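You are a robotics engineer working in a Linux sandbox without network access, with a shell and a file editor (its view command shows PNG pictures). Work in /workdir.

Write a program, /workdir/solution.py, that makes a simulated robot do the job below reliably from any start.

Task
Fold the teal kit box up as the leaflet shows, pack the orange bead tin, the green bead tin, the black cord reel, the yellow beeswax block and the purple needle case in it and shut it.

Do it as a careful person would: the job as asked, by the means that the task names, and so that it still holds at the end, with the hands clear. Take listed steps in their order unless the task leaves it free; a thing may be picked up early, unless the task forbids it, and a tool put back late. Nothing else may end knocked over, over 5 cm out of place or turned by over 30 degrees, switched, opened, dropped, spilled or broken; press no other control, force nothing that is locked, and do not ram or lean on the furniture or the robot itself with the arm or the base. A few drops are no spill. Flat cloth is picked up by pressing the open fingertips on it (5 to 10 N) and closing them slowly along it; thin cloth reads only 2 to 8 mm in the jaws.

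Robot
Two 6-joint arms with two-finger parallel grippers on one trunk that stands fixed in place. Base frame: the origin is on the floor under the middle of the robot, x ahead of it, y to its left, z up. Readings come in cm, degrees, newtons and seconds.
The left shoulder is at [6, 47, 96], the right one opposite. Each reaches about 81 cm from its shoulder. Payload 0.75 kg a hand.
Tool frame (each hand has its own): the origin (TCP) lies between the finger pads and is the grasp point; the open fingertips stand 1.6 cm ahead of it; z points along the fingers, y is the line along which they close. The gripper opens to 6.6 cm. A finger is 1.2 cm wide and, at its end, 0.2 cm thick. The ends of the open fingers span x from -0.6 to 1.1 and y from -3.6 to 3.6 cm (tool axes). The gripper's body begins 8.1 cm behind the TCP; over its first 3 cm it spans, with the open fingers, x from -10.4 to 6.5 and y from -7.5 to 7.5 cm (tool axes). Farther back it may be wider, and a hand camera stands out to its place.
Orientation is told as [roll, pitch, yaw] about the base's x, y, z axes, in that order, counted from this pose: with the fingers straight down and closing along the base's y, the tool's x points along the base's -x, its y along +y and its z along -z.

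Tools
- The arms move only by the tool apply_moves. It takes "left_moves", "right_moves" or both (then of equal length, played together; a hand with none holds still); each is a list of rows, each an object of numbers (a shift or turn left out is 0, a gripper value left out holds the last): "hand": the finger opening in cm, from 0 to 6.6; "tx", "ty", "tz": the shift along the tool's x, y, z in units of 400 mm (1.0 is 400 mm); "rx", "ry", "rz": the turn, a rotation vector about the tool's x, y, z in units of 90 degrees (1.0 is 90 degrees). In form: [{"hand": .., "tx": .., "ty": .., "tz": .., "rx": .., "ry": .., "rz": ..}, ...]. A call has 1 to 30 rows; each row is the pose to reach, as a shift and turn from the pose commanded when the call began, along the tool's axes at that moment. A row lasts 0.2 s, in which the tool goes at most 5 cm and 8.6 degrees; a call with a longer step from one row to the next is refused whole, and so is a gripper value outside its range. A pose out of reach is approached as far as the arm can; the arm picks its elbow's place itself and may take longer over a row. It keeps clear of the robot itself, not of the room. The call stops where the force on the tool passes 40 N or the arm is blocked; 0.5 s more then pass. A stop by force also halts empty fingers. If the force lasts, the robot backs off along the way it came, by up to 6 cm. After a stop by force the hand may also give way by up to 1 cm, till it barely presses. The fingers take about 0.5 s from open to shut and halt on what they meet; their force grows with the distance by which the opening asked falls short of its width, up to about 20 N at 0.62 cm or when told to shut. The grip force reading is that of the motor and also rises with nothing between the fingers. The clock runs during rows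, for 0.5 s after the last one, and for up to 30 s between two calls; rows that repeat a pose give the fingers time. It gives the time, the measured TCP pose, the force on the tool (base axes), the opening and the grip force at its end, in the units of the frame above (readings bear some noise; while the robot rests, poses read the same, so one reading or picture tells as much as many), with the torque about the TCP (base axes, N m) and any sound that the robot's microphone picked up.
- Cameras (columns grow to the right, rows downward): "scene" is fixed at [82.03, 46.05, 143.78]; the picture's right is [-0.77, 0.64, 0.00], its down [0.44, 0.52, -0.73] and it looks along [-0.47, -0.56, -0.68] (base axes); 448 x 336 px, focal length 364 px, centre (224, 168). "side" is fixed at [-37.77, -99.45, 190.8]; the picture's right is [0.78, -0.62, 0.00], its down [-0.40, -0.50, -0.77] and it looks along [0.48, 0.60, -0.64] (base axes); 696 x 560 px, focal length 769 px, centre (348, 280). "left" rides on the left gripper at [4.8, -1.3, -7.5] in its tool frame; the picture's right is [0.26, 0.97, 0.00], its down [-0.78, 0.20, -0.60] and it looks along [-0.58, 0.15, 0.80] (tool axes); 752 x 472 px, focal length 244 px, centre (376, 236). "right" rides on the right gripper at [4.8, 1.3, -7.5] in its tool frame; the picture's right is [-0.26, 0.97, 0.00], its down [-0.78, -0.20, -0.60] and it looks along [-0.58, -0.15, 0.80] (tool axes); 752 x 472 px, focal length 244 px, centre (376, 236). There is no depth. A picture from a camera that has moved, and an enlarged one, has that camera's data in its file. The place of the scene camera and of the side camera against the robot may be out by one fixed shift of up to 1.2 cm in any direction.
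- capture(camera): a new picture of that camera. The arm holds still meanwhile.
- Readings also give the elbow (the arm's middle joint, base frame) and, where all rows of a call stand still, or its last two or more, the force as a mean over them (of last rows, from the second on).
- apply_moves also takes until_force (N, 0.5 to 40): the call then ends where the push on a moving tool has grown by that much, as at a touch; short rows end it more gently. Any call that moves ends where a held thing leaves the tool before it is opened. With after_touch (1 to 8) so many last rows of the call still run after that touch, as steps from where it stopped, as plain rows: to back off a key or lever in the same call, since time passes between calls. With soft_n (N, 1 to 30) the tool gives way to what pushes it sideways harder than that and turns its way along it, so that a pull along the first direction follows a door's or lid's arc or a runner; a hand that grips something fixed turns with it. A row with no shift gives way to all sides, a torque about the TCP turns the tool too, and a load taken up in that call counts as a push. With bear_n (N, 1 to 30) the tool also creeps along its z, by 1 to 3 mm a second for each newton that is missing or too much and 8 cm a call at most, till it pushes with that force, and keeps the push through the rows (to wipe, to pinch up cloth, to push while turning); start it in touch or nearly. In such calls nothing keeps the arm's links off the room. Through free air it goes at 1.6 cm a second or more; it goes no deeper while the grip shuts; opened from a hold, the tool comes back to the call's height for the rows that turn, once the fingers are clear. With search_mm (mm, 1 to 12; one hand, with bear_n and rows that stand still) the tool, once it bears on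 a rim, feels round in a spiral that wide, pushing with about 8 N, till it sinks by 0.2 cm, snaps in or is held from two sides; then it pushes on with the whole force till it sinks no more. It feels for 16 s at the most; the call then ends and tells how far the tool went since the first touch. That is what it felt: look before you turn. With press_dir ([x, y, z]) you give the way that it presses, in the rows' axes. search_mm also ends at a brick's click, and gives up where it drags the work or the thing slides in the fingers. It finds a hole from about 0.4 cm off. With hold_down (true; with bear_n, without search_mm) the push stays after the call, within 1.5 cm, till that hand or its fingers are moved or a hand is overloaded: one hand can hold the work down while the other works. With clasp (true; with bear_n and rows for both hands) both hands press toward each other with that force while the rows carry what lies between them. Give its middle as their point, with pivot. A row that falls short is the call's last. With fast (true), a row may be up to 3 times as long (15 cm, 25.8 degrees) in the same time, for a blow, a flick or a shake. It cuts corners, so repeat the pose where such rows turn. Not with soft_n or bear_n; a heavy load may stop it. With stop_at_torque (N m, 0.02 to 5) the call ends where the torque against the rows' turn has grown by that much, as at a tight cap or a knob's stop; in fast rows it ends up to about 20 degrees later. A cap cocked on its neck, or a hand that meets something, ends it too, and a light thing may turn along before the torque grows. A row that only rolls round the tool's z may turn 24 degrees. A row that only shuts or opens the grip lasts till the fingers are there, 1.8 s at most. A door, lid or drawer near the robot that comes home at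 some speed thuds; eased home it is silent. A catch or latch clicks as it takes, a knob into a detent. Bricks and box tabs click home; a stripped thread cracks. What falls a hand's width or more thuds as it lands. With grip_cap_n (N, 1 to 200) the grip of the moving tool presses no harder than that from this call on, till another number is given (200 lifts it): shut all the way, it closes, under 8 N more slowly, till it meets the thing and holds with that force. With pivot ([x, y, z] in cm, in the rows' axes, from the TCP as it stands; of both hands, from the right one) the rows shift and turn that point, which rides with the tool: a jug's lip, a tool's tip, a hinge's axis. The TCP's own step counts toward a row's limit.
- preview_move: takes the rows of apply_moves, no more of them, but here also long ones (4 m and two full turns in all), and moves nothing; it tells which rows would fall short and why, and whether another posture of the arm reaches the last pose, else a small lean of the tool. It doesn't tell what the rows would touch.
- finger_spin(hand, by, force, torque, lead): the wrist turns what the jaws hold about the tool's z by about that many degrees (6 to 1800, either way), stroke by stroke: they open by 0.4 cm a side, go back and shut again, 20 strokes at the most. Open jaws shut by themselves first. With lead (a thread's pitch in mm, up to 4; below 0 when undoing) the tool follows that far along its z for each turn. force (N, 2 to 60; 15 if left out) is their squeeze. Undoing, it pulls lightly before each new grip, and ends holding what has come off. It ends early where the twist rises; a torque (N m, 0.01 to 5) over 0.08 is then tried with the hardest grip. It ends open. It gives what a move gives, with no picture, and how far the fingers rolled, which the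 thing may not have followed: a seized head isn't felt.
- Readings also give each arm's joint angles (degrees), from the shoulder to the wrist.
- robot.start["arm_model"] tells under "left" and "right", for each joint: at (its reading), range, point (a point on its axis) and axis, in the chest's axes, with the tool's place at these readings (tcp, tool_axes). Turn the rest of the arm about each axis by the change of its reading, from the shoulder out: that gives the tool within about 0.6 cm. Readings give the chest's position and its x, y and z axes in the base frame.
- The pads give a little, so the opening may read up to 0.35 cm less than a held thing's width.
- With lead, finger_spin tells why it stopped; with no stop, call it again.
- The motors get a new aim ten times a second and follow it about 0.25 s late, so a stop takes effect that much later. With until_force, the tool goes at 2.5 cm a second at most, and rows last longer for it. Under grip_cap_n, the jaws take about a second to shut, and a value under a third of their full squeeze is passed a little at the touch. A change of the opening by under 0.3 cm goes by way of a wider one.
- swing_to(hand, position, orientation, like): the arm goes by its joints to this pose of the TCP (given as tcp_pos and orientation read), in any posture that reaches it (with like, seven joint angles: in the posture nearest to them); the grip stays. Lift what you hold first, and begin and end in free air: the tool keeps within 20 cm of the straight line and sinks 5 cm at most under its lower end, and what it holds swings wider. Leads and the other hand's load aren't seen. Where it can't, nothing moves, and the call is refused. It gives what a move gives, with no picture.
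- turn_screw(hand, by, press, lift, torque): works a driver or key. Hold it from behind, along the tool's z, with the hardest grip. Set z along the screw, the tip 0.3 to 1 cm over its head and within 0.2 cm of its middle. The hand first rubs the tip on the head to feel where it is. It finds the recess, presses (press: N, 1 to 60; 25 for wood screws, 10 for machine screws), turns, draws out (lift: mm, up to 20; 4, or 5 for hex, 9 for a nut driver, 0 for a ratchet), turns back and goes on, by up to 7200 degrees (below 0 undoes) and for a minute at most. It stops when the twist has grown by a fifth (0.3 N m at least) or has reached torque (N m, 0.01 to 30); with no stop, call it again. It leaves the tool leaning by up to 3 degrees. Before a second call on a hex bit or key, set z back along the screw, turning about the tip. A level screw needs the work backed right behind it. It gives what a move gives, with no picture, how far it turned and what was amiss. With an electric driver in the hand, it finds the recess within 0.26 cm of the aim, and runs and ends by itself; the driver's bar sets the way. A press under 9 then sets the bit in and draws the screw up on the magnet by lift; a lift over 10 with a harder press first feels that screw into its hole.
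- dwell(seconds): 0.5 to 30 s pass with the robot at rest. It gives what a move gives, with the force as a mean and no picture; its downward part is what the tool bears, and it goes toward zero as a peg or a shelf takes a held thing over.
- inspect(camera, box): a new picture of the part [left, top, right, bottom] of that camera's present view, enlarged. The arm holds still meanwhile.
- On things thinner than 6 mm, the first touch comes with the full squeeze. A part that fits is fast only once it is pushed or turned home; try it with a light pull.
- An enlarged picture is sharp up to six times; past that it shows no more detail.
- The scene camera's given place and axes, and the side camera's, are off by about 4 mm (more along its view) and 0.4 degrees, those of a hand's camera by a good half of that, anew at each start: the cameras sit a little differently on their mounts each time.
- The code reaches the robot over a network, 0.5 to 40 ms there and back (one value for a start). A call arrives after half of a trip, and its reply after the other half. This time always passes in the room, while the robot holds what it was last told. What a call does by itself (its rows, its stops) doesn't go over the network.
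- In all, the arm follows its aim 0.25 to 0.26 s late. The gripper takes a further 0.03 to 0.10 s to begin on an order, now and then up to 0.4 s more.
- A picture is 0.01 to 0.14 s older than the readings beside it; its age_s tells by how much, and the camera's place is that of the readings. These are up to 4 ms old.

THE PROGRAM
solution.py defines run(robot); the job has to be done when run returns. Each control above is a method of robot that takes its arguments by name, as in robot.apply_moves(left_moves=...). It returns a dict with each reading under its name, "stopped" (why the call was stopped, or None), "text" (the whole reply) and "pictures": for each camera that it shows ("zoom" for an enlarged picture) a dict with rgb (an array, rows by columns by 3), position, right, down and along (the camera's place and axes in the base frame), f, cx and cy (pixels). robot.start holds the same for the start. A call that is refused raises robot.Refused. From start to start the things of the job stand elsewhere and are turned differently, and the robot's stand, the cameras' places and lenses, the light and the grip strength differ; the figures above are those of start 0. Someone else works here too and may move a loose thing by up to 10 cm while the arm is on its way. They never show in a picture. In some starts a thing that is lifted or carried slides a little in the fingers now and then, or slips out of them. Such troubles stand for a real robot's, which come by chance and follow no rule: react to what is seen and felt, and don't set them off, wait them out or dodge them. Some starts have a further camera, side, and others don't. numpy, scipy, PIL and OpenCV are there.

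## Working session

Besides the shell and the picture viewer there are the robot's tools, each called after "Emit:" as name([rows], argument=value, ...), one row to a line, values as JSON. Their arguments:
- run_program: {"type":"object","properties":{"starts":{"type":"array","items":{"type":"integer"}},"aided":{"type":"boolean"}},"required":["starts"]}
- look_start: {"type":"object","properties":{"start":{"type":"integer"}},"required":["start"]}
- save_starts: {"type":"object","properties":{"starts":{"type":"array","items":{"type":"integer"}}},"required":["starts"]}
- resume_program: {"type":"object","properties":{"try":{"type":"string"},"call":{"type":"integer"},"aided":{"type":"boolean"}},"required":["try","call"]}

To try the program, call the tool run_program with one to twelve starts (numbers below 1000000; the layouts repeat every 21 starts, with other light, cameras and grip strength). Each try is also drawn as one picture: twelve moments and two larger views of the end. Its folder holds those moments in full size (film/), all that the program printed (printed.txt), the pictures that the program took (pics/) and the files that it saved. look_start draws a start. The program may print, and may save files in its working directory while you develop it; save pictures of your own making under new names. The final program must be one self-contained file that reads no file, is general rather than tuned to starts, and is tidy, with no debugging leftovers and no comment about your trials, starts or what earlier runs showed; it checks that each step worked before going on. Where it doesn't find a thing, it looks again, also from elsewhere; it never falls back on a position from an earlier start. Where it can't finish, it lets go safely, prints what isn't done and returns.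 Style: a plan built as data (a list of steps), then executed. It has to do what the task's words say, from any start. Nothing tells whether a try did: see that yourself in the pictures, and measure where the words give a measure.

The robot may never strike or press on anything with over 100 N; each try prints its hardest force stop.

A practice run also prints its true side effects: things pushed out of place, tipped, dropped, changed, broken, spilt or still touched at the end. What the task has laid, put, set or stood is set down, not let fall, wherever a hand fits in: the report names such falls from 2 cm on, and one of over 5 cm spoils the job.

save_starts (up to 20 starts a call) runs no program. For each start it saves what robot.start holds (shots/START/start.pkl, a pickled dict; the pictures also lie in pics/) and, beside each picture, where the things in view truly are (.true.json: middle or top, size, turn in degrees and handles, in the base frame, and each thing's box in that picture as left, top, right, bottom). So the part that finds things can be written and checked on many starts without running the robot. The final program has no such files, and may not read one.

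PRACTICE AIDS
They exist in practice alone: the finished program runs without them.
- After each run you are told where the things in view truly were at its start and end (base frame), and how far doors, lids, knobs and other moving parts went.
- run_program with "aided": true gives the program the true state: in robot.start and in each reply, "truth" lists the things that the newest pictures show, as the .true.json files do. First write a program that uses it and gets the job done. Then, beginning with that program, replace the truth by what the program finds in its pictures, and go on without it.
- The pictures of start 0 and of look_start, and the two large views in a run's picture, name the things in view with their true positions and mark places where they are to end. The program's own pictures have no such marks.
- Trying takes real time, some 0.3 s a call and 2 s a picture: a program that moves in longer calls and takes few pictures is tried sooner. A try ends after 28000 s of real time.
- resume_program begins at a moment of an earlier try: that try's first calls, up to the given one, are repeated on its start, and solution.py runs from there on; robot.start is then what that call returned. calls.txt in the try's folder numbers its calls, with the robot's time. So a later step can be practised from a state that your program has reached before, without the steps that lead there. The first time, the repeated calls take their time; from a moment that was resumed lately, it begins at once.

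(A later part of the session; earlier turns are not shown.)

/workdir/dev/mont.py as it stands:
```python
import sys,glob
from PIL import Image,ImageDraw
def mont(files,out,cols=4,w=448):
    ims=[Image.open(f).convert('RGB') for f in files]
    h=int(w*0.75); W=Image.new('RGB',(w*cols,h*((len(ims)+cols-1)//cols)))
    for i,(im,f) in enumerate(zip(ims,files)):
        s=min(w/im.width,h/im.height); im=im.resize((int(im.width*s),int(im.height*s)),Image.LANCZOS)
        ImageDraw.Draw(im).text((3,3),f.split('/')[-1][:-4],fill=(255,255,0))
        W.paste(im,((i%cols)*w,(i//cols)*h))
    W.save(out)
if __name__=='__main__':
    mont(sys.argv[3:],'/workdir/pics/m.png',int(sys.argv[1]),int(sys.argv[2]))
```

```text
truly, at the end (base frame, cm): teal kit box middle [33.6, 11.3, 74.1], turned -7.0 degrees; orange bead tin middle [29.1, 14.1, 75.3], turned -66.0 degrees; teal kit box inside top [33.6, 11.5, 74.3], turned -7.0 degrees; green bead tin middle [37.7, 12.2, 75.3], turned -83.0 degrees; black cord reel middle [33.9, 13.9, 75.4], turned 111.0 degrees; yellow beeswax block middle [29.3, 9.7, 75.2], turned -4.0 degrees; purple needle case middle [35.7, 8.9, 75.1], turned 171.0 degrees; teal kit box right back ear middle [40.4, 16.5, 76.2], turned to 92.1 degrees (shut 90.0, open 0.0); teal kit box right lid wing middle [41.5, 10.8, 76.5], turned to 99.3 degrees (shut 90.0, open 0.0); teal kit box back wall middle [34.4, 17.7, 76.3], turned to 87.5 degrees (shut 90.0, open 0.0); teal kit box right side middle [42.1, 10.2, 76.3], turned to 91.1 degrees (shut 90.0, open 0.0); teal kit box lid middle [33.6, 12.0, 78.1], turned to 95.7 degrees (shut 90.0, open 0.0); teal kit box left back ear middle [28.1, 18.0, 76.3], turned to 91.5 degrees (shut 90.0, open 0.0); teal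 kit box right front ear middle [38.6, 4.5, 76.2], turned to 89.6 degrees (shut 90.0, open 0.0); teal kit box wall top middle [32.8, 5.2, 78.4], turned to 94.9 degrees (shut 90.0, open 0.0); teal kit box lid flap middle [32.9, 6.1, 76.1], turned to 83.8 degrees (shut 90.0, open 0.0)
truly, parts that move: teal kit box back wall turns from 90 (shut) to 0 (open) degrees: -0 at the start, -0.7 to 87.5 on the way, 87.5 at the end; teal kit box left side turns from 90 (shut) to 0 (open) degrees: 0 at the start, 0 to 146.9 on the way, 89.9 at the end; teal kit box left back ear turns from 90 (shut) to 0 (open) degrees: 0 at the start, -28.3 to 172 on the way, 91.5 at the end; teal kit box front wall turns from 90 (shut) to 0 (open) degrees: -0 at the start, -0.3 to 93.2 on the way, 89.4 at the end; teal kit box left front ear turns from 90 (shut) to 0 (open) degrees: -0 at the start, -28.4 to 143 on the way, 89.5 at the end; teal kit box wall top turns from 90 (shut) to 0 (open) degrees: -0 at the start, -0 to 121.3 on the way, 94.9 at the end; teal kit box lid turns from 90 (shut) to 0 (open) degrees: -0 at the start, -0.4 to 95.7 on the way, 95.7 at the end; teal kit box right side turns from 90 (shut) to 0 (open) degrees: 0 at the start, 0 to 145.8 on the way, 91.1 at the end
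Worked on the left side; left side at 27 degrees.
Worked on the left side; left side at 68 degrees.
Worked on the left side; left side at 84 degrees.
Worked on the right side; right side at 22 degrees.
Worked on the right side; right side at 68 degrees.
Worked on the right side; right side at 82 degrees.
Worked on the left front ear; left front ear at 80 degrees.
Worked on the right front ear; right front ear at 79 degrees.
Worked on the left back ear; left back ear at 79 degrees.
Worked on the right back ear; right back ear at 80 degrees.
Worked on the wall top; wall top at 7 degrees; inner wall at 4 degrees.
Worked on the wall top; wall top at 22 degrees; inner wall at -1 degrees.
Worked on the wall top; wall top at 36 degrees; inner wall at 7 degrees.
Worked on the wall top; wall top at 61 degrees; inner wall at 6 degrees.
Worked on the front wall; front wall at 29 degrees.
Worked on the inner wall; front wall at 90 degrees; wall top at 83 degrees; inner wall at 96 degrees; left side at 90 degrees; right side at 90 degrees; left front ear at 90 degrees; right front ear at 90 degrees.
Worked on the left back ear; left back ear at 103 degrees.
Worked on the right back ear; right back ear at 103 degrees.
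Worked on the left wing; left wing at 32 degrees.
Worked on the left wing; left wing at 68 degrees.
Worked on the left wing; left wing at 97 degrees.
Worked on the right wing; right wing at 30 degrees.
Worked on the right wing; right wing at 69 degrees.
Worked on the right wing; right wing at 99 degrees.
Worked on the flap; flap at 33 degrees.
Worked on the flap; flap at 68 degrees.
Worked on the back wall; back wall at 36 degrees; lid at 1 degrees.
Worked on the yellow beeswax block.
Worked on the purple needle case.
Worked on the purple needle case.
Worked on the orange bead tin.
Worked on the green bead tin.
Worked on the black cord reel.
Worked on the lid; back wall at 88 degrees; lid at 91 degrees; flap at 63 degrees.

start 102: the program ran to its end; ended at 1346 s after 782 calls; force stops 0; side effects: none; picture: runs/108_start102/film.png
truly, at the start (base frame, cm): teal kit box middle [44.6, 14.9, 74.1], turned -7.0 degrees; orange bead tin middle [31.3, -3.2, 75.0], turned 176.0 degrees; teal kit box inside top [44.6, 15.1, 74.3], turned -7.0 degrees; green bead tin middle [39.4, -6.5, 75.0], turned 30.0 degrees; black cord reel middle [47.2, -6.3, 75.1], turned 4.0 degrees; yellow beeswax block middle [61.9, 6.4, 74.9], turned 150.0 degrees; purple needle case middle [54.3, -7.3, 74.8], turned -5.0 degrees; teal kit box left front ear middle [32.8, 7.6, 74.1], turned to -0.0 degrees (shut 90.0, open 0.0); teal kit box left side middle [33.9, 16.3, 74.1], turned to 0.0 degrees (shut 90.0, open 0.0); teal kit box left back ear middle [35.0, 24.7, 74.1], turned to 0.0 degrees (shut 90.0, open 0.0); teal kit box inner wall middle [42.9, 1.5, 74.1], turned to 0.0 degrees (shut 90.0, open 0.0); teal kit box front wall middle [43.5, 6.4, 74.1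], turned to -0.0 degrees (shut 90.0, open 0.0); teal kit box wall top middle [43.2, 3.9, 74.1], turned to 0.0 degrees (shut 90.0, open 0.0); teal kit box back wall middle [45.7, 23.4, 74.1], turned to -0.0 degrees (shut 90.0, open 0.0); teal kit box left lid wing middle [37.0, 32.9, 74.1], turned to 0.0 degrees (shut 90.0, open 0.0); teal kit box lid middle [46.7, 31.4, 74.1], turned to 0.0 degrees (shut 90.0, open 0.0)
truly, at the end (base frame, cm): teal kit box middle [33.8, 16.5, 74.1], turned 0.0 degrees; orange bead tin middle [29.3, 18.0, 75.3], turned -128.0 degrees; teal kit box inside top [33.8, 16.7, 74.3], turned 0.0 degrees; green bead tin middle [38.1, 17.6, 75.3], turned 49.0 degrees; black cord reel middle [33.6, 18.9, 75.4], turned 57.0 degrees; yellow beeswax block middle [29.3, 14.5, 75.2], turned 180.0 degrees; purple needle case middle [36.4, 14.1, 75.1], turned 0.0 degrees; teal kit box right back ear middle [40.0, 22.5, 76.2], turned to 92.0 degrees (shut 90.0, open 0.0); teal kit box right lid wing middle [41.8, 16.9, 76.8], turned to 98.7 degrees (shut 90.0, open 0.0); teal kit box right side middle [42.4, 16.5, 76.3], turned to 91.3 degrees (shut 90.0, open 0.0); teal kit box lid middle [33.8, 17.2, 78.4], turned to 93.2 degrees (shut 90.0, open 0.0); teal kit box back wall middle [33.9, 23.1, 76.3], turned to 87.3 degrees (shut 90.0, open 0.0); teal kit box right front ear middle [39.7, 10.4, 76.2], turned to 89.6 degrees (shut 90.0, open 0.0); teal kit box wall top middle [33.8, 10.4, 78.4], turned to 94.3 degrees (shut 90.0, open 0.0); teal kit box left back ear middle [27.7, 22.6, 76.3], turned to 91.5 degrees (shut 90.0, open 0.0); teal kit box lid flap middle [33.8, 11.3, 76.6], turned to 86.3 degrees (shut 90.0, open 0.0)
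truly, parts that move: teal kit box left front ear turns from 90 (shut) to 0 (open) degrees: -0 at the start, -12.4 to 147.2 on the way, 89.6 at the end; teal kit box left side turns from 90 (shut) to 0 (open) degrees: 0 at the start, 0 to 139.9 on the way, 90.4 at the end; teal kit box left back ear turns from 90 (shut) to 0 (open) degrees: 0 at the start, -12.4 to 172 on the way, 91.5 at the end; teal kit box inner wall turns from 90 (shut) to 0 (open) degrees: 0 at the start, -4.9 to 108.4 on the way, 84.7 at the end; teal kit box front wall turns from 90 (shut) to 0 (open) degrees: -0 at the start, -0.1 to 92.8 on the way, 89.4 at the end; teal kit box wall top turns from 90 (shut) to 0 (open) degrees: 0 at the start, 0 to 119.1 on the way, 94.3 at the end; teal kit box back wall turns from 90 (shut) to 0 (open) degrees: -0 at the start, -0.2 to 87.3 on the way, 87.3 at the end; teal kit box left lid wing turns from 90 (shut) to 0 (open) degrees: 0 at the start, 0 to 172 on the way, 98.9 at the end
Worked on the left side; left side at 17 degrees.
Worked on the left side; left side at 68 degrees.
Worked on the left side; left side at 79 degrees.
Worked on the left side; left side at 81 degrees.
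Worked on the right side; right side at 21 degrees.
Worked on the right side; right side at 68 degrees.
Worked on the right side; right side at 81 degrees.
Worked on the right side; right side at 81 degrees.
Worked on the left front ear; left front ear at 83 degrees.
Worked on the right front ear; right front ear at 76 degrees.
Worked on the left back ear; left back ear at 78 degrees.
Worked on the right back ear; right back ear at 77 degrees.
Worked on the wall top; wall top at 13 degrees; inner wall at 4 degrees.
Worked on the wall top; wall top at 36 degrees; inner wall at 5 degrees.
Worked on the wall top; wall top at 63 degrees; inner wall at 6 degrees.
Worked on the front wall; front wall at 31 degrees.
Worked on the inner wall; front wall at 90 degrees; wall top at 83 degrees; inner wall at 96 degrees; left side at 90 degrees; right side at 90 degrees; left front ear at 90 degrees; right front ear at 90 degrees.
Worked on the left back ear; left back ear at 103 degrees.
Worked on the right back ear; right back ear at 103 degrees.
Worked on the left wing; left wing at 33 degrees.
Worked on the left wing; left wing at 68 degrees.
Worked on the left wing; left wing at 92 degrees.
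Worked on the right wing; right wing at 36 degrees.
Worked on the right wing; right wing at 69 degrees.
Worked on the right wing; right wing at 99 degrees.
Worked on the flap; flap at 27 degrees.
Worked on the flap; flap at 67 degrees.
Broke off work on the back wall: the green bead tin isn't in the hand.
Worked on the back wall; back wall at -1 degrees; lid at 1 degrees.
Worked on the back wall; back wall at 36 degrees; lid at 4 degrees.
Worked on the yellow beeswax block.
Worked on the purple needle case.
Worked on the purple needle case.
Worked on the orange bead tin.
Worked on the green bead tin.
Worked on the black cord reel.
Worked on the lid; back wall at 88 degrees; lid at 92 degrees; flap at 60 degrees.

start 103: the program ran to its end; ended at 1547 s after 871 calls; force stops 2, the hardest at 45 N; side effects: none; picture: runs/108_start103/film.png
truly, at the start (base frame, cm): teal kit box middle [53.3, 17.4, 74.1], turned 3.0 degrees; orange bead tin middle [40.4, -2.3, 75.0], turned -172.0 degrees; teal kit box inside top [53.3, 17.6, 74.3], turned 3.0 degrees; green bead tin middle [50.9, -15.4, 75.0], turned 52.0 degrees; black cord reel middle [31.3, -6.4, 75.1], turned 82.0 degrees; yellow beeswax block middle [32.2, -16.3, 74.9], turned 10.0 degrees; purple needle case middle [54.1, -6.1, 74.8], turned -168.0 degrees; teal kit box left front ear middle [43.0, 8.0, 74.1], turned to -0.0 degrees (shut 90.0, open 0.0); teal kit box left side middle [42.5, 16.8, 74.1], turned to 0.0 degrees (shut 90.0, open 0.0); teal kit box left back ear middle [42.0, 25.3, 74.1], turned to 0.0 degrees (shut 90.0, open 0.0); teal kit box front wall middle [53.8, 8.9, 74.1], turned to -0.0 degrees (shut 90.0, open 0.0); teal kit box wall top middle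 [54.0, 6.4, 74.1], turned to 0.0 degrees (shut 90.0, open 0.0); teal kit box inner wall middle [54.1, 3.9, 74.1], turned to 0.0 degrees (shut 90.0, open 0.0); teal kit box left lid wing middle [42.5, 33.7, 74.1], turned to 0.0 degrees (shut 90.0, open 0.0); teal kit box back wall middle [52.8, 26.0, 74.1], turned to 0.0 degrees (shut 90.0, open 0.0); teal kit box lid middle [52.3, 34.0, 74.1], turned to 0.0 degrees (shut 90.0, open 0.0)
truly, at the end (base frame, cm): teal kit box middle [33.6, 12.3, 74.1], turned -5.0 degrees; orange bead tin middle [29.1, 14.4, 75.3], turned 167.0 degrees; teal kit box inside top [33.6, 12.4, 74.3], turned -5.0 degrees; green bead tin middle [37.8, 13.7, 75.3], turned 56.0 degrees; black cord reel middle [33.6, 14.6, 75.4], turned 77.0 degrees; yellow beeswax block middle [29.3, 10.7, 75.2], turned -7.0 degrees; purple needle case middle [36.2, 9.8, 75.1], turned -5.0 degrees; teal kit box right back ear middle [40.3, 17.8, 76.3], turned to 89.4 degrees (shut 90.0, open 0.0); teal kit box right lid wing middle [41.6, 12.1, 76.5], turned to 96.2 degrees (shut 90.0, open 0.0); teal kit box right side middle [42.2, 11.5, 76.3], turned to 90.4 degrees (shut 90.0, open 0.0); teal kit box back wall middle [34.1, 18.7, 76.3], turned to 87.3 degrees (shut 90.0, open 0.0); teal kit box lid middle [33.6, 13.0, 78.1], turned to 95.9 degrees (shut 90.0, open 0.0); teal kit box left back ear middle [27.9, 18.9, 76.3], turned to 89.3 degrees (shut 90.0, open 0.0); teal kit box right front ear middle [39.0, 5.7, 76.3], turned to 89.5 degrees (shut 90.0, open 0.0); teal kit box wall top middle [33.1, 6.2, 78.5], turned to 88.7 degrees (shut 90.0, open 0.0); teal kit box lid flap middle [33.1, 7.0, 76.1], turned to 83.7 degrees (shut 90.0, open 0.0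)
truly, parts that move: teal kit box left front ear turns from 90 (shut) to 0 (open) degrees: -0 at the start, -10.7 to 143.6 on the way, 89.5 at the end; teal kit box left side turns from 90 (shut) to 0 (open) degrees: 0 at the start, 0 to 138.9 on the way, 89.7 at the end; teal kit box left back ear turns from 90 (shut) to 0 (open) degrees: 0 at the start, -10.6 to 172 on the way, 89.3 at the end; teal kit box front wall turns from 90 (shut) to 0 (open) degrees: -0 at the start, -0.1 to 93.3 on the way, 89.3 at the end; teal kit box wall top turns from 90 (shut) to 0 (open) degrees: 0 at the start, -0.1 to 120.6 on the way, 88.7 at the end; teal kit box inner wall turns from 90 (shut) to 0 (open) degrees: 0 at the start, -4.3 to 108.4 on the way, 90.4 at the end; teal kit box left lid wing turns from 90 (shut) to 0 (open) degrees: 0 at the start, 0 to 172 on the way, 99 at the end; teal kit box back wall turns from 90 (shut) to 0 (open) degrees: 0 at the start, -0.6 to 87.3 on the way, 87.3 at the end
75 degrees.
Worked on the left side; left side at 77 degrees.
Worked on the left side; left side at 78 degrees.
Broke off work on the right side: stopped in row 25 (left hand): the force on the tool passed its limit at 41 N (the readings are from after the stop); the commanded pose is now the measured one.
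Worked on the right side; right side at 19 degrees.
Worked on the right side; right side at 68 degrees.
Worked on the right side; right side at 78 degrees.
Worked on the left side; left side at 80 degrees.
Worked on the right side; right side at 87 degrees.
Worked on the left front ear; left front ear at 80 degrees.
Worked on the right front ear; right front ear at 77 degrees.
Worked on the left back ear; left back ear at 74 degrees.
Worked on the right back ear; right back ear at 78 degrees.
Worked on the wall top; wall top at 1 degrees; inner wall at 7 degrees.
Worked on the wall top; wall top at 20 degrees; inner wall at -1 degrees.
Worked on the wall top; wall top at 34 degrees; inner wall at 6 degrees.
Worked on the wall top; wall top at 60 degrees; inner wall at 9 degrees.
Worked on the front wall; front wall at 28 degrees.
Worked on the inner wall; front wall at 90 degrees; wall top at 83 degrees; inner wall at 96 degrees; left side at 90 degrees; right side at 90 degrees; left front ear at 90 degrees; right front ear at 90 degrees.
Worked on the left back ear; left back ear at 103 degrees.
Worked on the right back ear; right back ear at 104 degrees.
Worked on the left wing; left wing at 31 degrees.
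Worked on the left wing; left wing at 68 degrees.
Worked on the left wing; left wing at 100 degrees.
Broke off work on the right wing: stopped in row 2 (left hand): the force on the tool passed its limit at 45 N (the readings are from after the stop); the commanded pose is now the measured one.
Worked on the right wing; right wing at 4 degrees.
Worked on the right wing; right wing at 35 degrees.
Worked on the right wing; right wing at 68 degrees.
Worked on the right wing; right wing at 87 degrees.
Worked on the flap; flap at 30 degrees.
Worked on the flap; flap at 68 degrees.
Worked on the back wall; back wall at 37 degrees; lid at 1 degrees.
Worked on the yellow beeswax block.
Worked on the yellow beeswax block.
Worked on the purple needle case.
Worked on the purple needle case.
Worked on the orange bead tin.
Worked on the green bead tin.
Worked on the black cord reel.
Worked on the lid; back wall at 88 degrees; lid at 99 degrees; flap at 48 degrees.
```

```bash
cd /workdir && grep -n "^class RaiseFront" -A150 src/d_tasks.py | sed -n 1,175p; ls runs/108_start95/pics | wc -l; ls runs/108_start95/film; grep -n "" runs/108_start95/calls.txt | wc -l
```

```text
362:class RaiseFront(FrontTask):
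363-    """Lifts the front wall by the inner wall, which stands up from its edge, till a fingertip fits under it."""
364-    name, outcome, tries = 'front wall', {'front wall': 30}, 5
365-
366-    def done(self, job):
367-        return job.box['front wall'] > 19
368-
369-    @staticmethod
370-    def pinch(section, wall, top, total, at=2.4, grip=0):
371-        return section.outer(along_card((4.3, wall), (0.65, top), (at, total - wall - top)), total - 90, 0.3).opened(grip)
372-
373-    def left_course(self, section):
374-        return [self.pinch(section, 0, 55, 58, 8), self.pinch(section, 0, 55, 58), self.pinch(section, 62, 40, 106)]
375-
376-    def work(self, job, section):
377-        arm, (wall, top, inner) = job.left, (job.box[name] for name in self.CHAIN)
378-        total = wall + top + inner
379-        job.travel(arm, self.pinch(section, wall, top, total, 8).shifted(UP), alone=False)
380-        arm.move(*[self.pinch(section, wall, top, total, at, 3.5) for at in (6, 2.4)], hold=1)
381-        arm.move(self.pinch(section, wall, top, total), hold=2, grip_cap_n=200)
382-        job.note('grip', section.tips(arm))
383-        for poses in (((wall, total, 0), (25, 106, 3)), ((25, 106, 3), (62, 106, 5))):
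384-            arm.move(*[self.pinch(section, w, top, t).pushing(-section.out * push) for w, t, push in densify(poses, (5, 6, 9))], hold=2)
385-            job.note('lifted', section.tips(arm))
386-        arm.move(*[self.pinch(section, w, top, t) for w, t in np.linspace((62, 106), (30, 30 + top + inner), 6)])
387-        arm.move(self.pinch(section, 30, top, 30 + top + inner, grip=4.5), hold=1)
388-        arm.rise(13)
389-
390-
391-class RollOver(FrontTask):
392-    """Pushes the front wall upright, rolls the inner wall over the ears and squeezes its tabs into their slots."""
393-    name, outcome, tries = 'inner wall', LOCKED, 7
394-    HINGE, LEAN, DEPTH = np.array([-0.45, 4.75]), -52, 0.6
395-
396-    def done(self, job):
397-        return job.box['front wall'] > UPRIGHT
398-
399-    def left_course(self, section):
400-        return [*self.shove(section, 30)[::3], *[section.outer((0, height), 0, 3) for height in (self.DEPTH, 10)]]
401-
402-    def shove(self, section, wall):
403-        """Waypoints on which the outer fingertip pushes a half-raised front wall upright."""
404-        fingers = heading(90 + self.LEAN)
405-        spot = along_card((4.3, wall)) - fingers * 0.9 if wall < 38 else along_card((3.4, wall))
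406-        return [*[section.outer(spot + shift, self.LEAN, WIDE) for shift in ((1.2, 0) + 6 * fingers, (1.2, 0), (0, 0))],
407-                *[section.outer(along_card((3.4, angle)), self.LEAN, WIDE).pushing(-section.out * (angle - 30) / 15)
408-                  for angle in np.linspace(max(wall, 38) + 5, 90, 9)]]
409-
410-    def rolling(self, section, direction, press):
411-        """The outer fingertip is on the front wall, the inner one on the inner wall, which points in a direction."""
412-        inner = self.HINGE + 3 * heading(direction)
413-        outer = np.array([np.interp(direction, [205, 235], [0.4, 0.1]), np.interp(direction, [160, 195, 235], [3.1, 2.2, 1.7])])
414-        return section.inner(inner, min(-8, bearing(outer - inner)), norm(outer - inner), press)
415-
416-    def work(self, job, section):
417-        arm, press, ways = job.left, 3, self.shove(section, job.box['front wall'])
418-        job.travel(arm, ways[0], alone=False)
419-        arm.settle(*ways[1:], within=0.3, tries=2, step=1.2)
420-        job.note('upright', section.tips(arm))
421-        arm.settle(*[section.outer(along_card((height, 89)), self.LEAN, width).pushing(-section.out * 2.5 - UP * 1.5)
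422-                     for height, width in ((3.2, 6), (3.0, 5.4), (3.0, 4.9))], within=0.35, tries=2)
423-        job.note('closer', section.tips(arm))
424-        arm.trim = np.zeros(6)
425-        arm.move(self.rolling(section, 160, 1).pushing(-section.out * 2), step=0.6, angle=4, hold=1)
426-        for _ in range(14):
427-            direction = bearing(section.tips(arm)[0] - self.HINGE) % 360
428-            job.note('roll', direction, press, section.tips(arm))
429-            if direction > 231 and arm.width < 2.8:
430-                break
431-            if direction < 145 or press > np.interp(direction, [160, 210], [7, 24]):
432-                raise Trouble("the inner wall doesn't come over")
433-            arm.move(self.rolling(section, min(241, direction + 13), press), step=0.5, angle=4, hold=1)
434-            press = min(20, press + 3 * (bearing(section.tips(arm)[0] - self.HINGE) % 360 < direction + 8))
435-        return self.lock(job, section)
436-
437-    def lock(self, job, section):
438-        """Rocks the squeezing hand, which lifts the tabs over the base till they drop into their slots."""
439-        arm = job.left
440-        arm.heard.clear()
441-
442-        def clicks():
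443-            return ' '.join(arm.heard).count('click')
444-
445-        def squeezing(tilt, press, pull=0):
446-            way = section.outer((0.05, self.DEPTH), tilt, max(0.8, arm.width - 0.4)).opened(0)
447-            return way.pushing(section.out * pull - UP * press)
448-
449-        arm.settle(section.outer((0.05, self.DEPTH), -5, 2.4, 4).opened(min(arm.grip, 2.3)), within=0.3, tries=1)
450-        job.note('narrow', section.tips(arm))
451-        if arm.width > 2.95:
452-            raise Trouble("the inner wall's edge is caught on a finger")
453-        arm.move(squeezing(0, 2), hold=3)
454-        job.note('squeeze', section.tips(arm))
455-        for count in range(12):
456-            if clicks() > 1:
457-                break
458-            if arm.width > 1.1:
459-                arm.move(squeezing(-19, 3, min(7, 3 + count)), angle=4, hold=3 + count, grip_cap_n=200)
460-                job.note('lift', section.tips(arm))
461-                arm.move(squeezing(0, 3, min(7, 3 + count)), angle=4, hold=2)
462-            else:
463-                arm.move(squeezing(-3, 0), hold=3, grip_cap_n=7)
464-                job.note('ease', section.tips(arm))
465-                if count > 4 and count % 2:
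466-                    arm.move(arm.way.opened(1.4), section.outer((0.05, 2), 0, 1.4), hold=1)
467-                    arm.move(section.outer((0.05, 2), 0, 0.9).opened(0), hold=4, grip_cap_n=13)
468-                arm.move(squeezing(3, 8 + 8 * (count > 4)), step=0.5, angle=2, hold=3)
469-            job.note('rock', section.tips(arm))
470-        arm.move(section.middle((-0.45, self.DEPTH + 0.4), 0, 4), hold=1, grip_cap_n=200)
471-        arm.rise(12)
472-        return self.outcome if clicks() else dict(zip(self.CHAIN, (52, 58, 45)))
473-
474-
475-class BackTask(SteadiedTask):
476-    CREASE, HOLD_AT, SLANT, PRESS = (-3.5, 6.4), (5.6, -5.95, 4.5), 54, 12
477-
478-
479-class RaiseBack(BackTask):
480-    """Lifts the lid by its flap till the back wall stands upright, and eases it back.
481-
482-    The lid is pulled taut meanwhile, or its own crease might give way first. The right hand pinches
483-    the side wall, or the box would tip over its front edge. No thing may lie behind the lid
484-    by then, as it would have to be carried high over it.
485-    """
486-    name, outcome, least, HOLD_AT = 'back wall', {'back wall': 42, 'lid': 2}, 30, (8.65, -3.3, 3.3)
487-    KEEP_FREE, ASIDE = grid_points((-39, 10), (27, 21), 3, 0).reshape(-1, 3), 0
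488-    HALFWAY, STOPS, DWELL, REST = (45, 92, 0.6), [(100, 140, 0.6)], 0.8, (48, 101, 0)
489-
490-    def done(self, job):
491-        return job.box['back wall'] >= self.least
492-
493-    def review(self, job):
494-        """If only the lid has come up, an ear lies over the crease."""
495-        self.least -= 4
496-        if job.stuck:
497-            self.KEEP_FREE = Task.KEEP_FREE
498-        if job.box['back wall'] < 15 < job.box['lid']:
499-            job.carry_out([BackEar(side, min(92, job.box[f'{side} back ear'] + 4)) for side in SIDES], [self])
500-
501-    def take_hold(self, job, arm, hold):
502-        arm.settle(hold.shifted(UP * 0.6), hold, within=0.15, tries=2)
503-        arm.move(hold.opened(0), hold=2, grip_cap_n=200)
504-        arm.move(hold.opened(0).pushing(-UP * self.PRESS), hold=1)
505-        job.note('hold', (arm.where(hold.tip).point - hold.point) @ job.box.axes, arm.load)
506-        return 0.06 < arm.width < 0.6
507-
508-    def leave(self, job):
509-        hold = job.right.way.pushing(ZERO)
510-        job.right.move(hold, hold=1)
511-        job.right.move(hold.opened(3.5), hold=1)
512-        job.right.move(self.near(hold).opened(3.5))
148
00_0s.png
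01_48s.png
02_86s.png
03_141s.png
04_196s.png
05_308s.png
06_426s.png
07_613s.png
08_693s.png
09_855s.png
10_1000s.png
11_1214s.png
743
```

View /workdir/runs/108_start95/film.png

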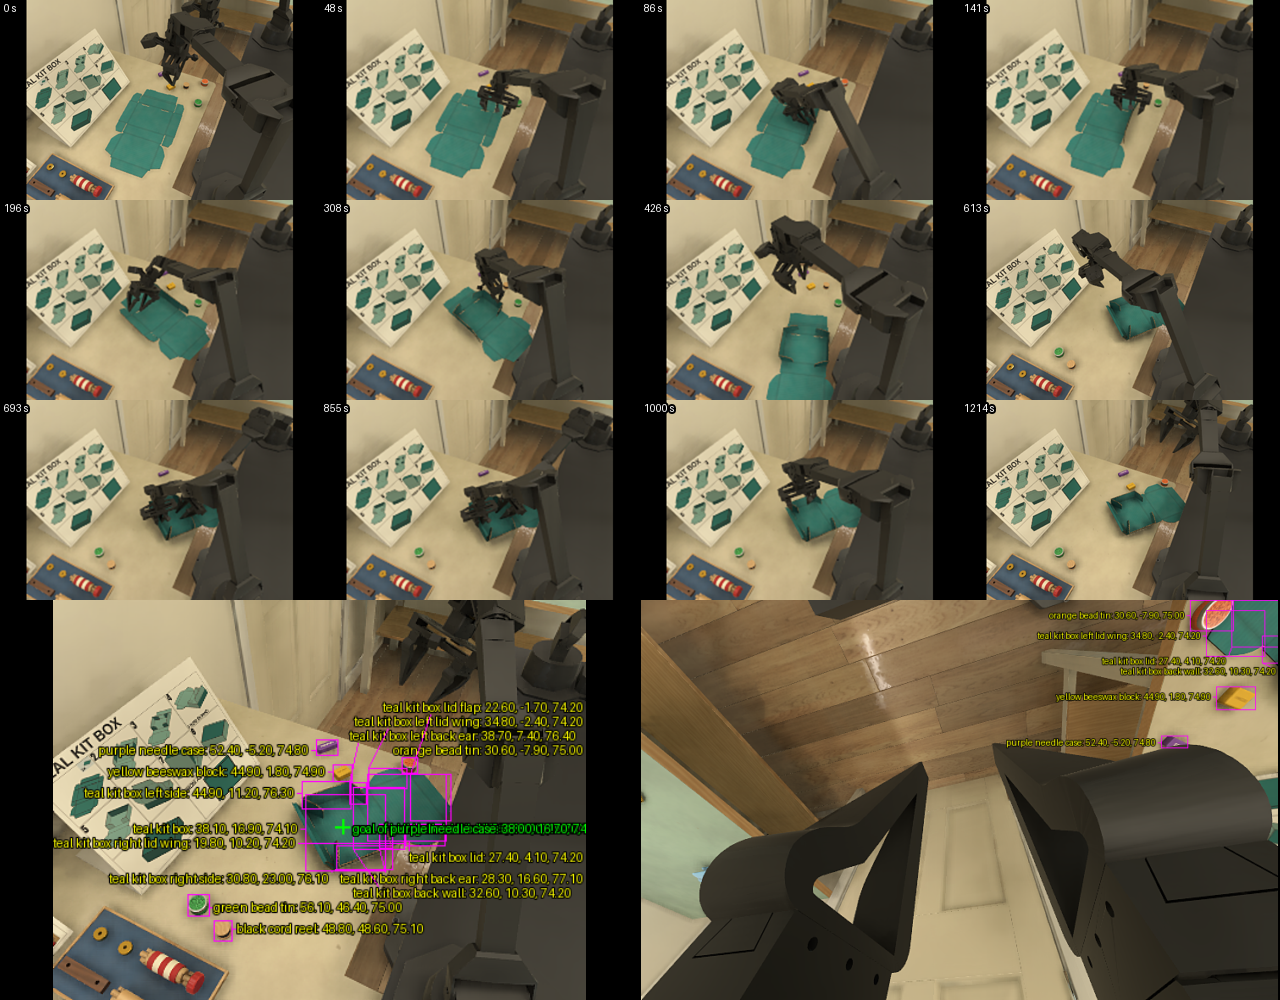

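```bash
cd /workdir && head -3 runs/108_start95/calls.txt | cut -c1-250; awk 'NR>=318 && NR<=440' runs/108_start95/calls.txt | cut -c1-150; ls runs/108_start95/pics | grep png | tr '\n' ' '; ls runs/108_start97/pics | grep png | tail -22 | tr '\n' ' '
```

```text
1 1.8 s swing_to
2 3.2 s swing_to
3 3.2 s capture
318 559.0 s apply_moves
319 559.9 s apply_moves
320 561.4 s apply_moves
321 563.6 s swing_to
322 567.5 s apply_moves
323 568.4 s apply_moves
324 569.3 s apply_moves
325 571.1 s apply_moves
326 572.0 s apply_moves
327 572.9 s apply_moves
328 574.5 s apply_moves
329 575.8 s apply_moves
330 577.1 s apply_moves
331 578.2 s apply_moves
332 579.8 s apply_moves
333 580.7 s apply_moves
334 582.0 s apply_moves
335 584.1 s apply_moves
336 586.1 s apply_moves
337 588.4 s apply_moves
338 590.3 s apply_moves
339 592.8 s apply_moves
340 594.7 s apply_moves
341 595.6 s apply_moves
342 597.8 s apply_moves
343 599.5 s apply_moves
344 602.0 s swing_to
345 603.3 s swing_to
346 603.3 s inspect
347 605.2 s swing_to
348 605.2 s inspect
349 608.1 s swing_to
350 608.1 s capture
351 611.5 s swing_to
352 611.5 s capture
353 612.9 s capture
354 614.8 s swing_to
355 614.8 s inspect
356 617.1 s swing_to
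357 617.1 s inspect
358 619.7 s swing_to
359 619.7 s capture
360 622.6 s swing_to
361 622.6 s capture
362 624.2 s capture
363 626.1 s swing_to
364 626.2 s inspect
365 628.0 s swing_to
366 628.1 s inspect
367 631.6 s swing_to
368 631.6 s capture
369 635.5 s swing_to
370 635.6 s capture
371 639.5 s swing_to
372 642.1 s swing_to
373 643.4 s apply_moves
374 644.3 s apply_moves
375 645.2 s apply_moves
376 646.1 s apply_moves
377 647.0 s apply_moves
378 648.6 s apply_moves
379 650.7 s swing_to
380 654.6 s apply_moves
381 655.5 s apply_moves
382 656.4 s apply_moves
383 657.7 s apply_moves
384 659.2 s apply_moves
385 660.5 s apply_moves
386 661.9 s apply_moves
387 663.0 s apply_moves
388 664.1 s apply_moves
389 665.0 s apply_moves
390 666.3 s apply_moves
391 668.4 s apply_moves
392 670.3 s apply_moves
393 671.6 s apply_moves
394 673.5 s apply_moves
395 675.1 s apply_moves
396 677.0 s apply_moves
397 678.5 s apply_moves
398 680.4 s apply_moves
399 681.9 s apply_moves
400 683.8 s apply_moves
401 685.3 s apply_moves
402 686.6 s apply_moves
403 688.2 s apply_moves
404 689.9 s apply_moves
405 691.6 s apply_moves
406 693.3 s apply_moves
407 695.0 s apply_moves
408 696.3 s apply_moves
409 697.8 s apply_moves
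410 699.5 s apply_moves
411 701.2 s apply_moves
412 703.0 s apply_moves
413 704.7 s apply_moves
414 705.8 s apply_moves
415 707.3 s apply_moves
416 709.0 s apply_moves
417 710.7 s apply_moves
418 712.5 s apply_moves
419 714.2 s apply_moves
420 715.5 s apply_moves
421 717.0 s apply_moves
422 718.7 s apply_moves
423 720.0 s apply_moves
424 722.3 s apply_moves
425 724.0 s apply_moves
426 726.6 s swing_to
427 727.9 s swing_to
428 727.9 s inspect
429 730.3 s swing_to
430 732.9 s swing_to
431 734.2 s apply_moves
432 735.4 s apply_moves
433 736.3 s apply_moves
434 737.2 s apply_moves
435 738.1 s apply_moves
436 739.6 s apply_moves
437 741.7 s swing_to
438 745.6 s apply_moves
439 746.5 s apply_moves
440 747.4 s apply_moves
000_left.png 000_right.png 000_scene.png 000_side.png 003_left.png 004_scene.png 006_left.png 008_left.png 011_left.png 013_left.png 015_left.png 018_left.png 020_left.png 024_right.png 026_right.png 028_right.png 031_right.png 033_right.png 036_right.png 038_right.png 040_right.png 043_right.png 046_left.png 048_left.png 079_zoom.png 092_zoom.png 107_zoom.png 118_zoom.png 144_zoom.png 146_zoom.png 158_zoom.png 173_zoom.png 175_zoom.png 185_zoom.png 187_zoom.png 198_zoom.png 208_zoom.png 219_zoom.png 229_zoom.png 254_zoom.png 274_zoom.png 287_zoom.png 289_left.png 306_left.png 327_zoom.png 336_zoom.png 357_zoom.png 393_zoom.png 395_zoom.png 397_left.png 399_left.png 400_scene.png 402_zoom.png 404_zoom.png 406_left.png 408_left.png 409_scene.png 411_zoom.png 413_zoom.png 415_left.png 417_left.png 477_zoom.png 539_zoom.png 541_zoom.png 602_zoom.png 604_zoom.png 661_zoom.png 663_zoom.png 723_zoom.png 725_zoom.png 735_zoom.png 737_zoom.png 797_zoom.png 799_zoom.png 736_zoom.png 746_zoom.png 768_zoom.png 770_zoom.png 772_left.png 786_zoom.png 788_zoom.png 790_left.png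 792_left.png 806_zoom.png 808_zoom.png 810_left.png 825_zoom.png 827_zoom.png 829_left.png 845_zoom.png 847_zoom.png 849_left.png 868_zoom.png 870_zoom.png 918_zoom.png 920_zoom.png 
```

```bash
cd /workdir && P=runs/108_start95/pics; Q=runs/108_start97/pics; python3 dev/mont.py 3 1500 $P/357_zoom.png $P/393_zoom.png $P/395_zoom.png $P/411_zoom.png $P/477_zoom.png $P/799_zoom.png $Q/786_zoom.png $Q/868_zoom.png $Q/920_zoom.png
```

```text
(no output)
```

View /workdir/pics/m.png

```text
read_image /workdir/pics/m.png failed: ret.returncode=1, ret.stderr=b'convert: the picture is 4500x3375 pixels; each side may be at most 4096\n'
```

```bash
cd /workdir && P=runs/108_start95/pics; Q=runs/108_start97/pics; python3 dev/mont.py 3 500 $P/357_zoom.png $P/393_zoom.png $P/395_zoom.png $P/411_zoom.png $P/477_zoom.png $P/799_zoom.png $Q/786_zoom.png $Q/868_zoom.png $Q/920_zoom.png
```

```text
(no output)
```

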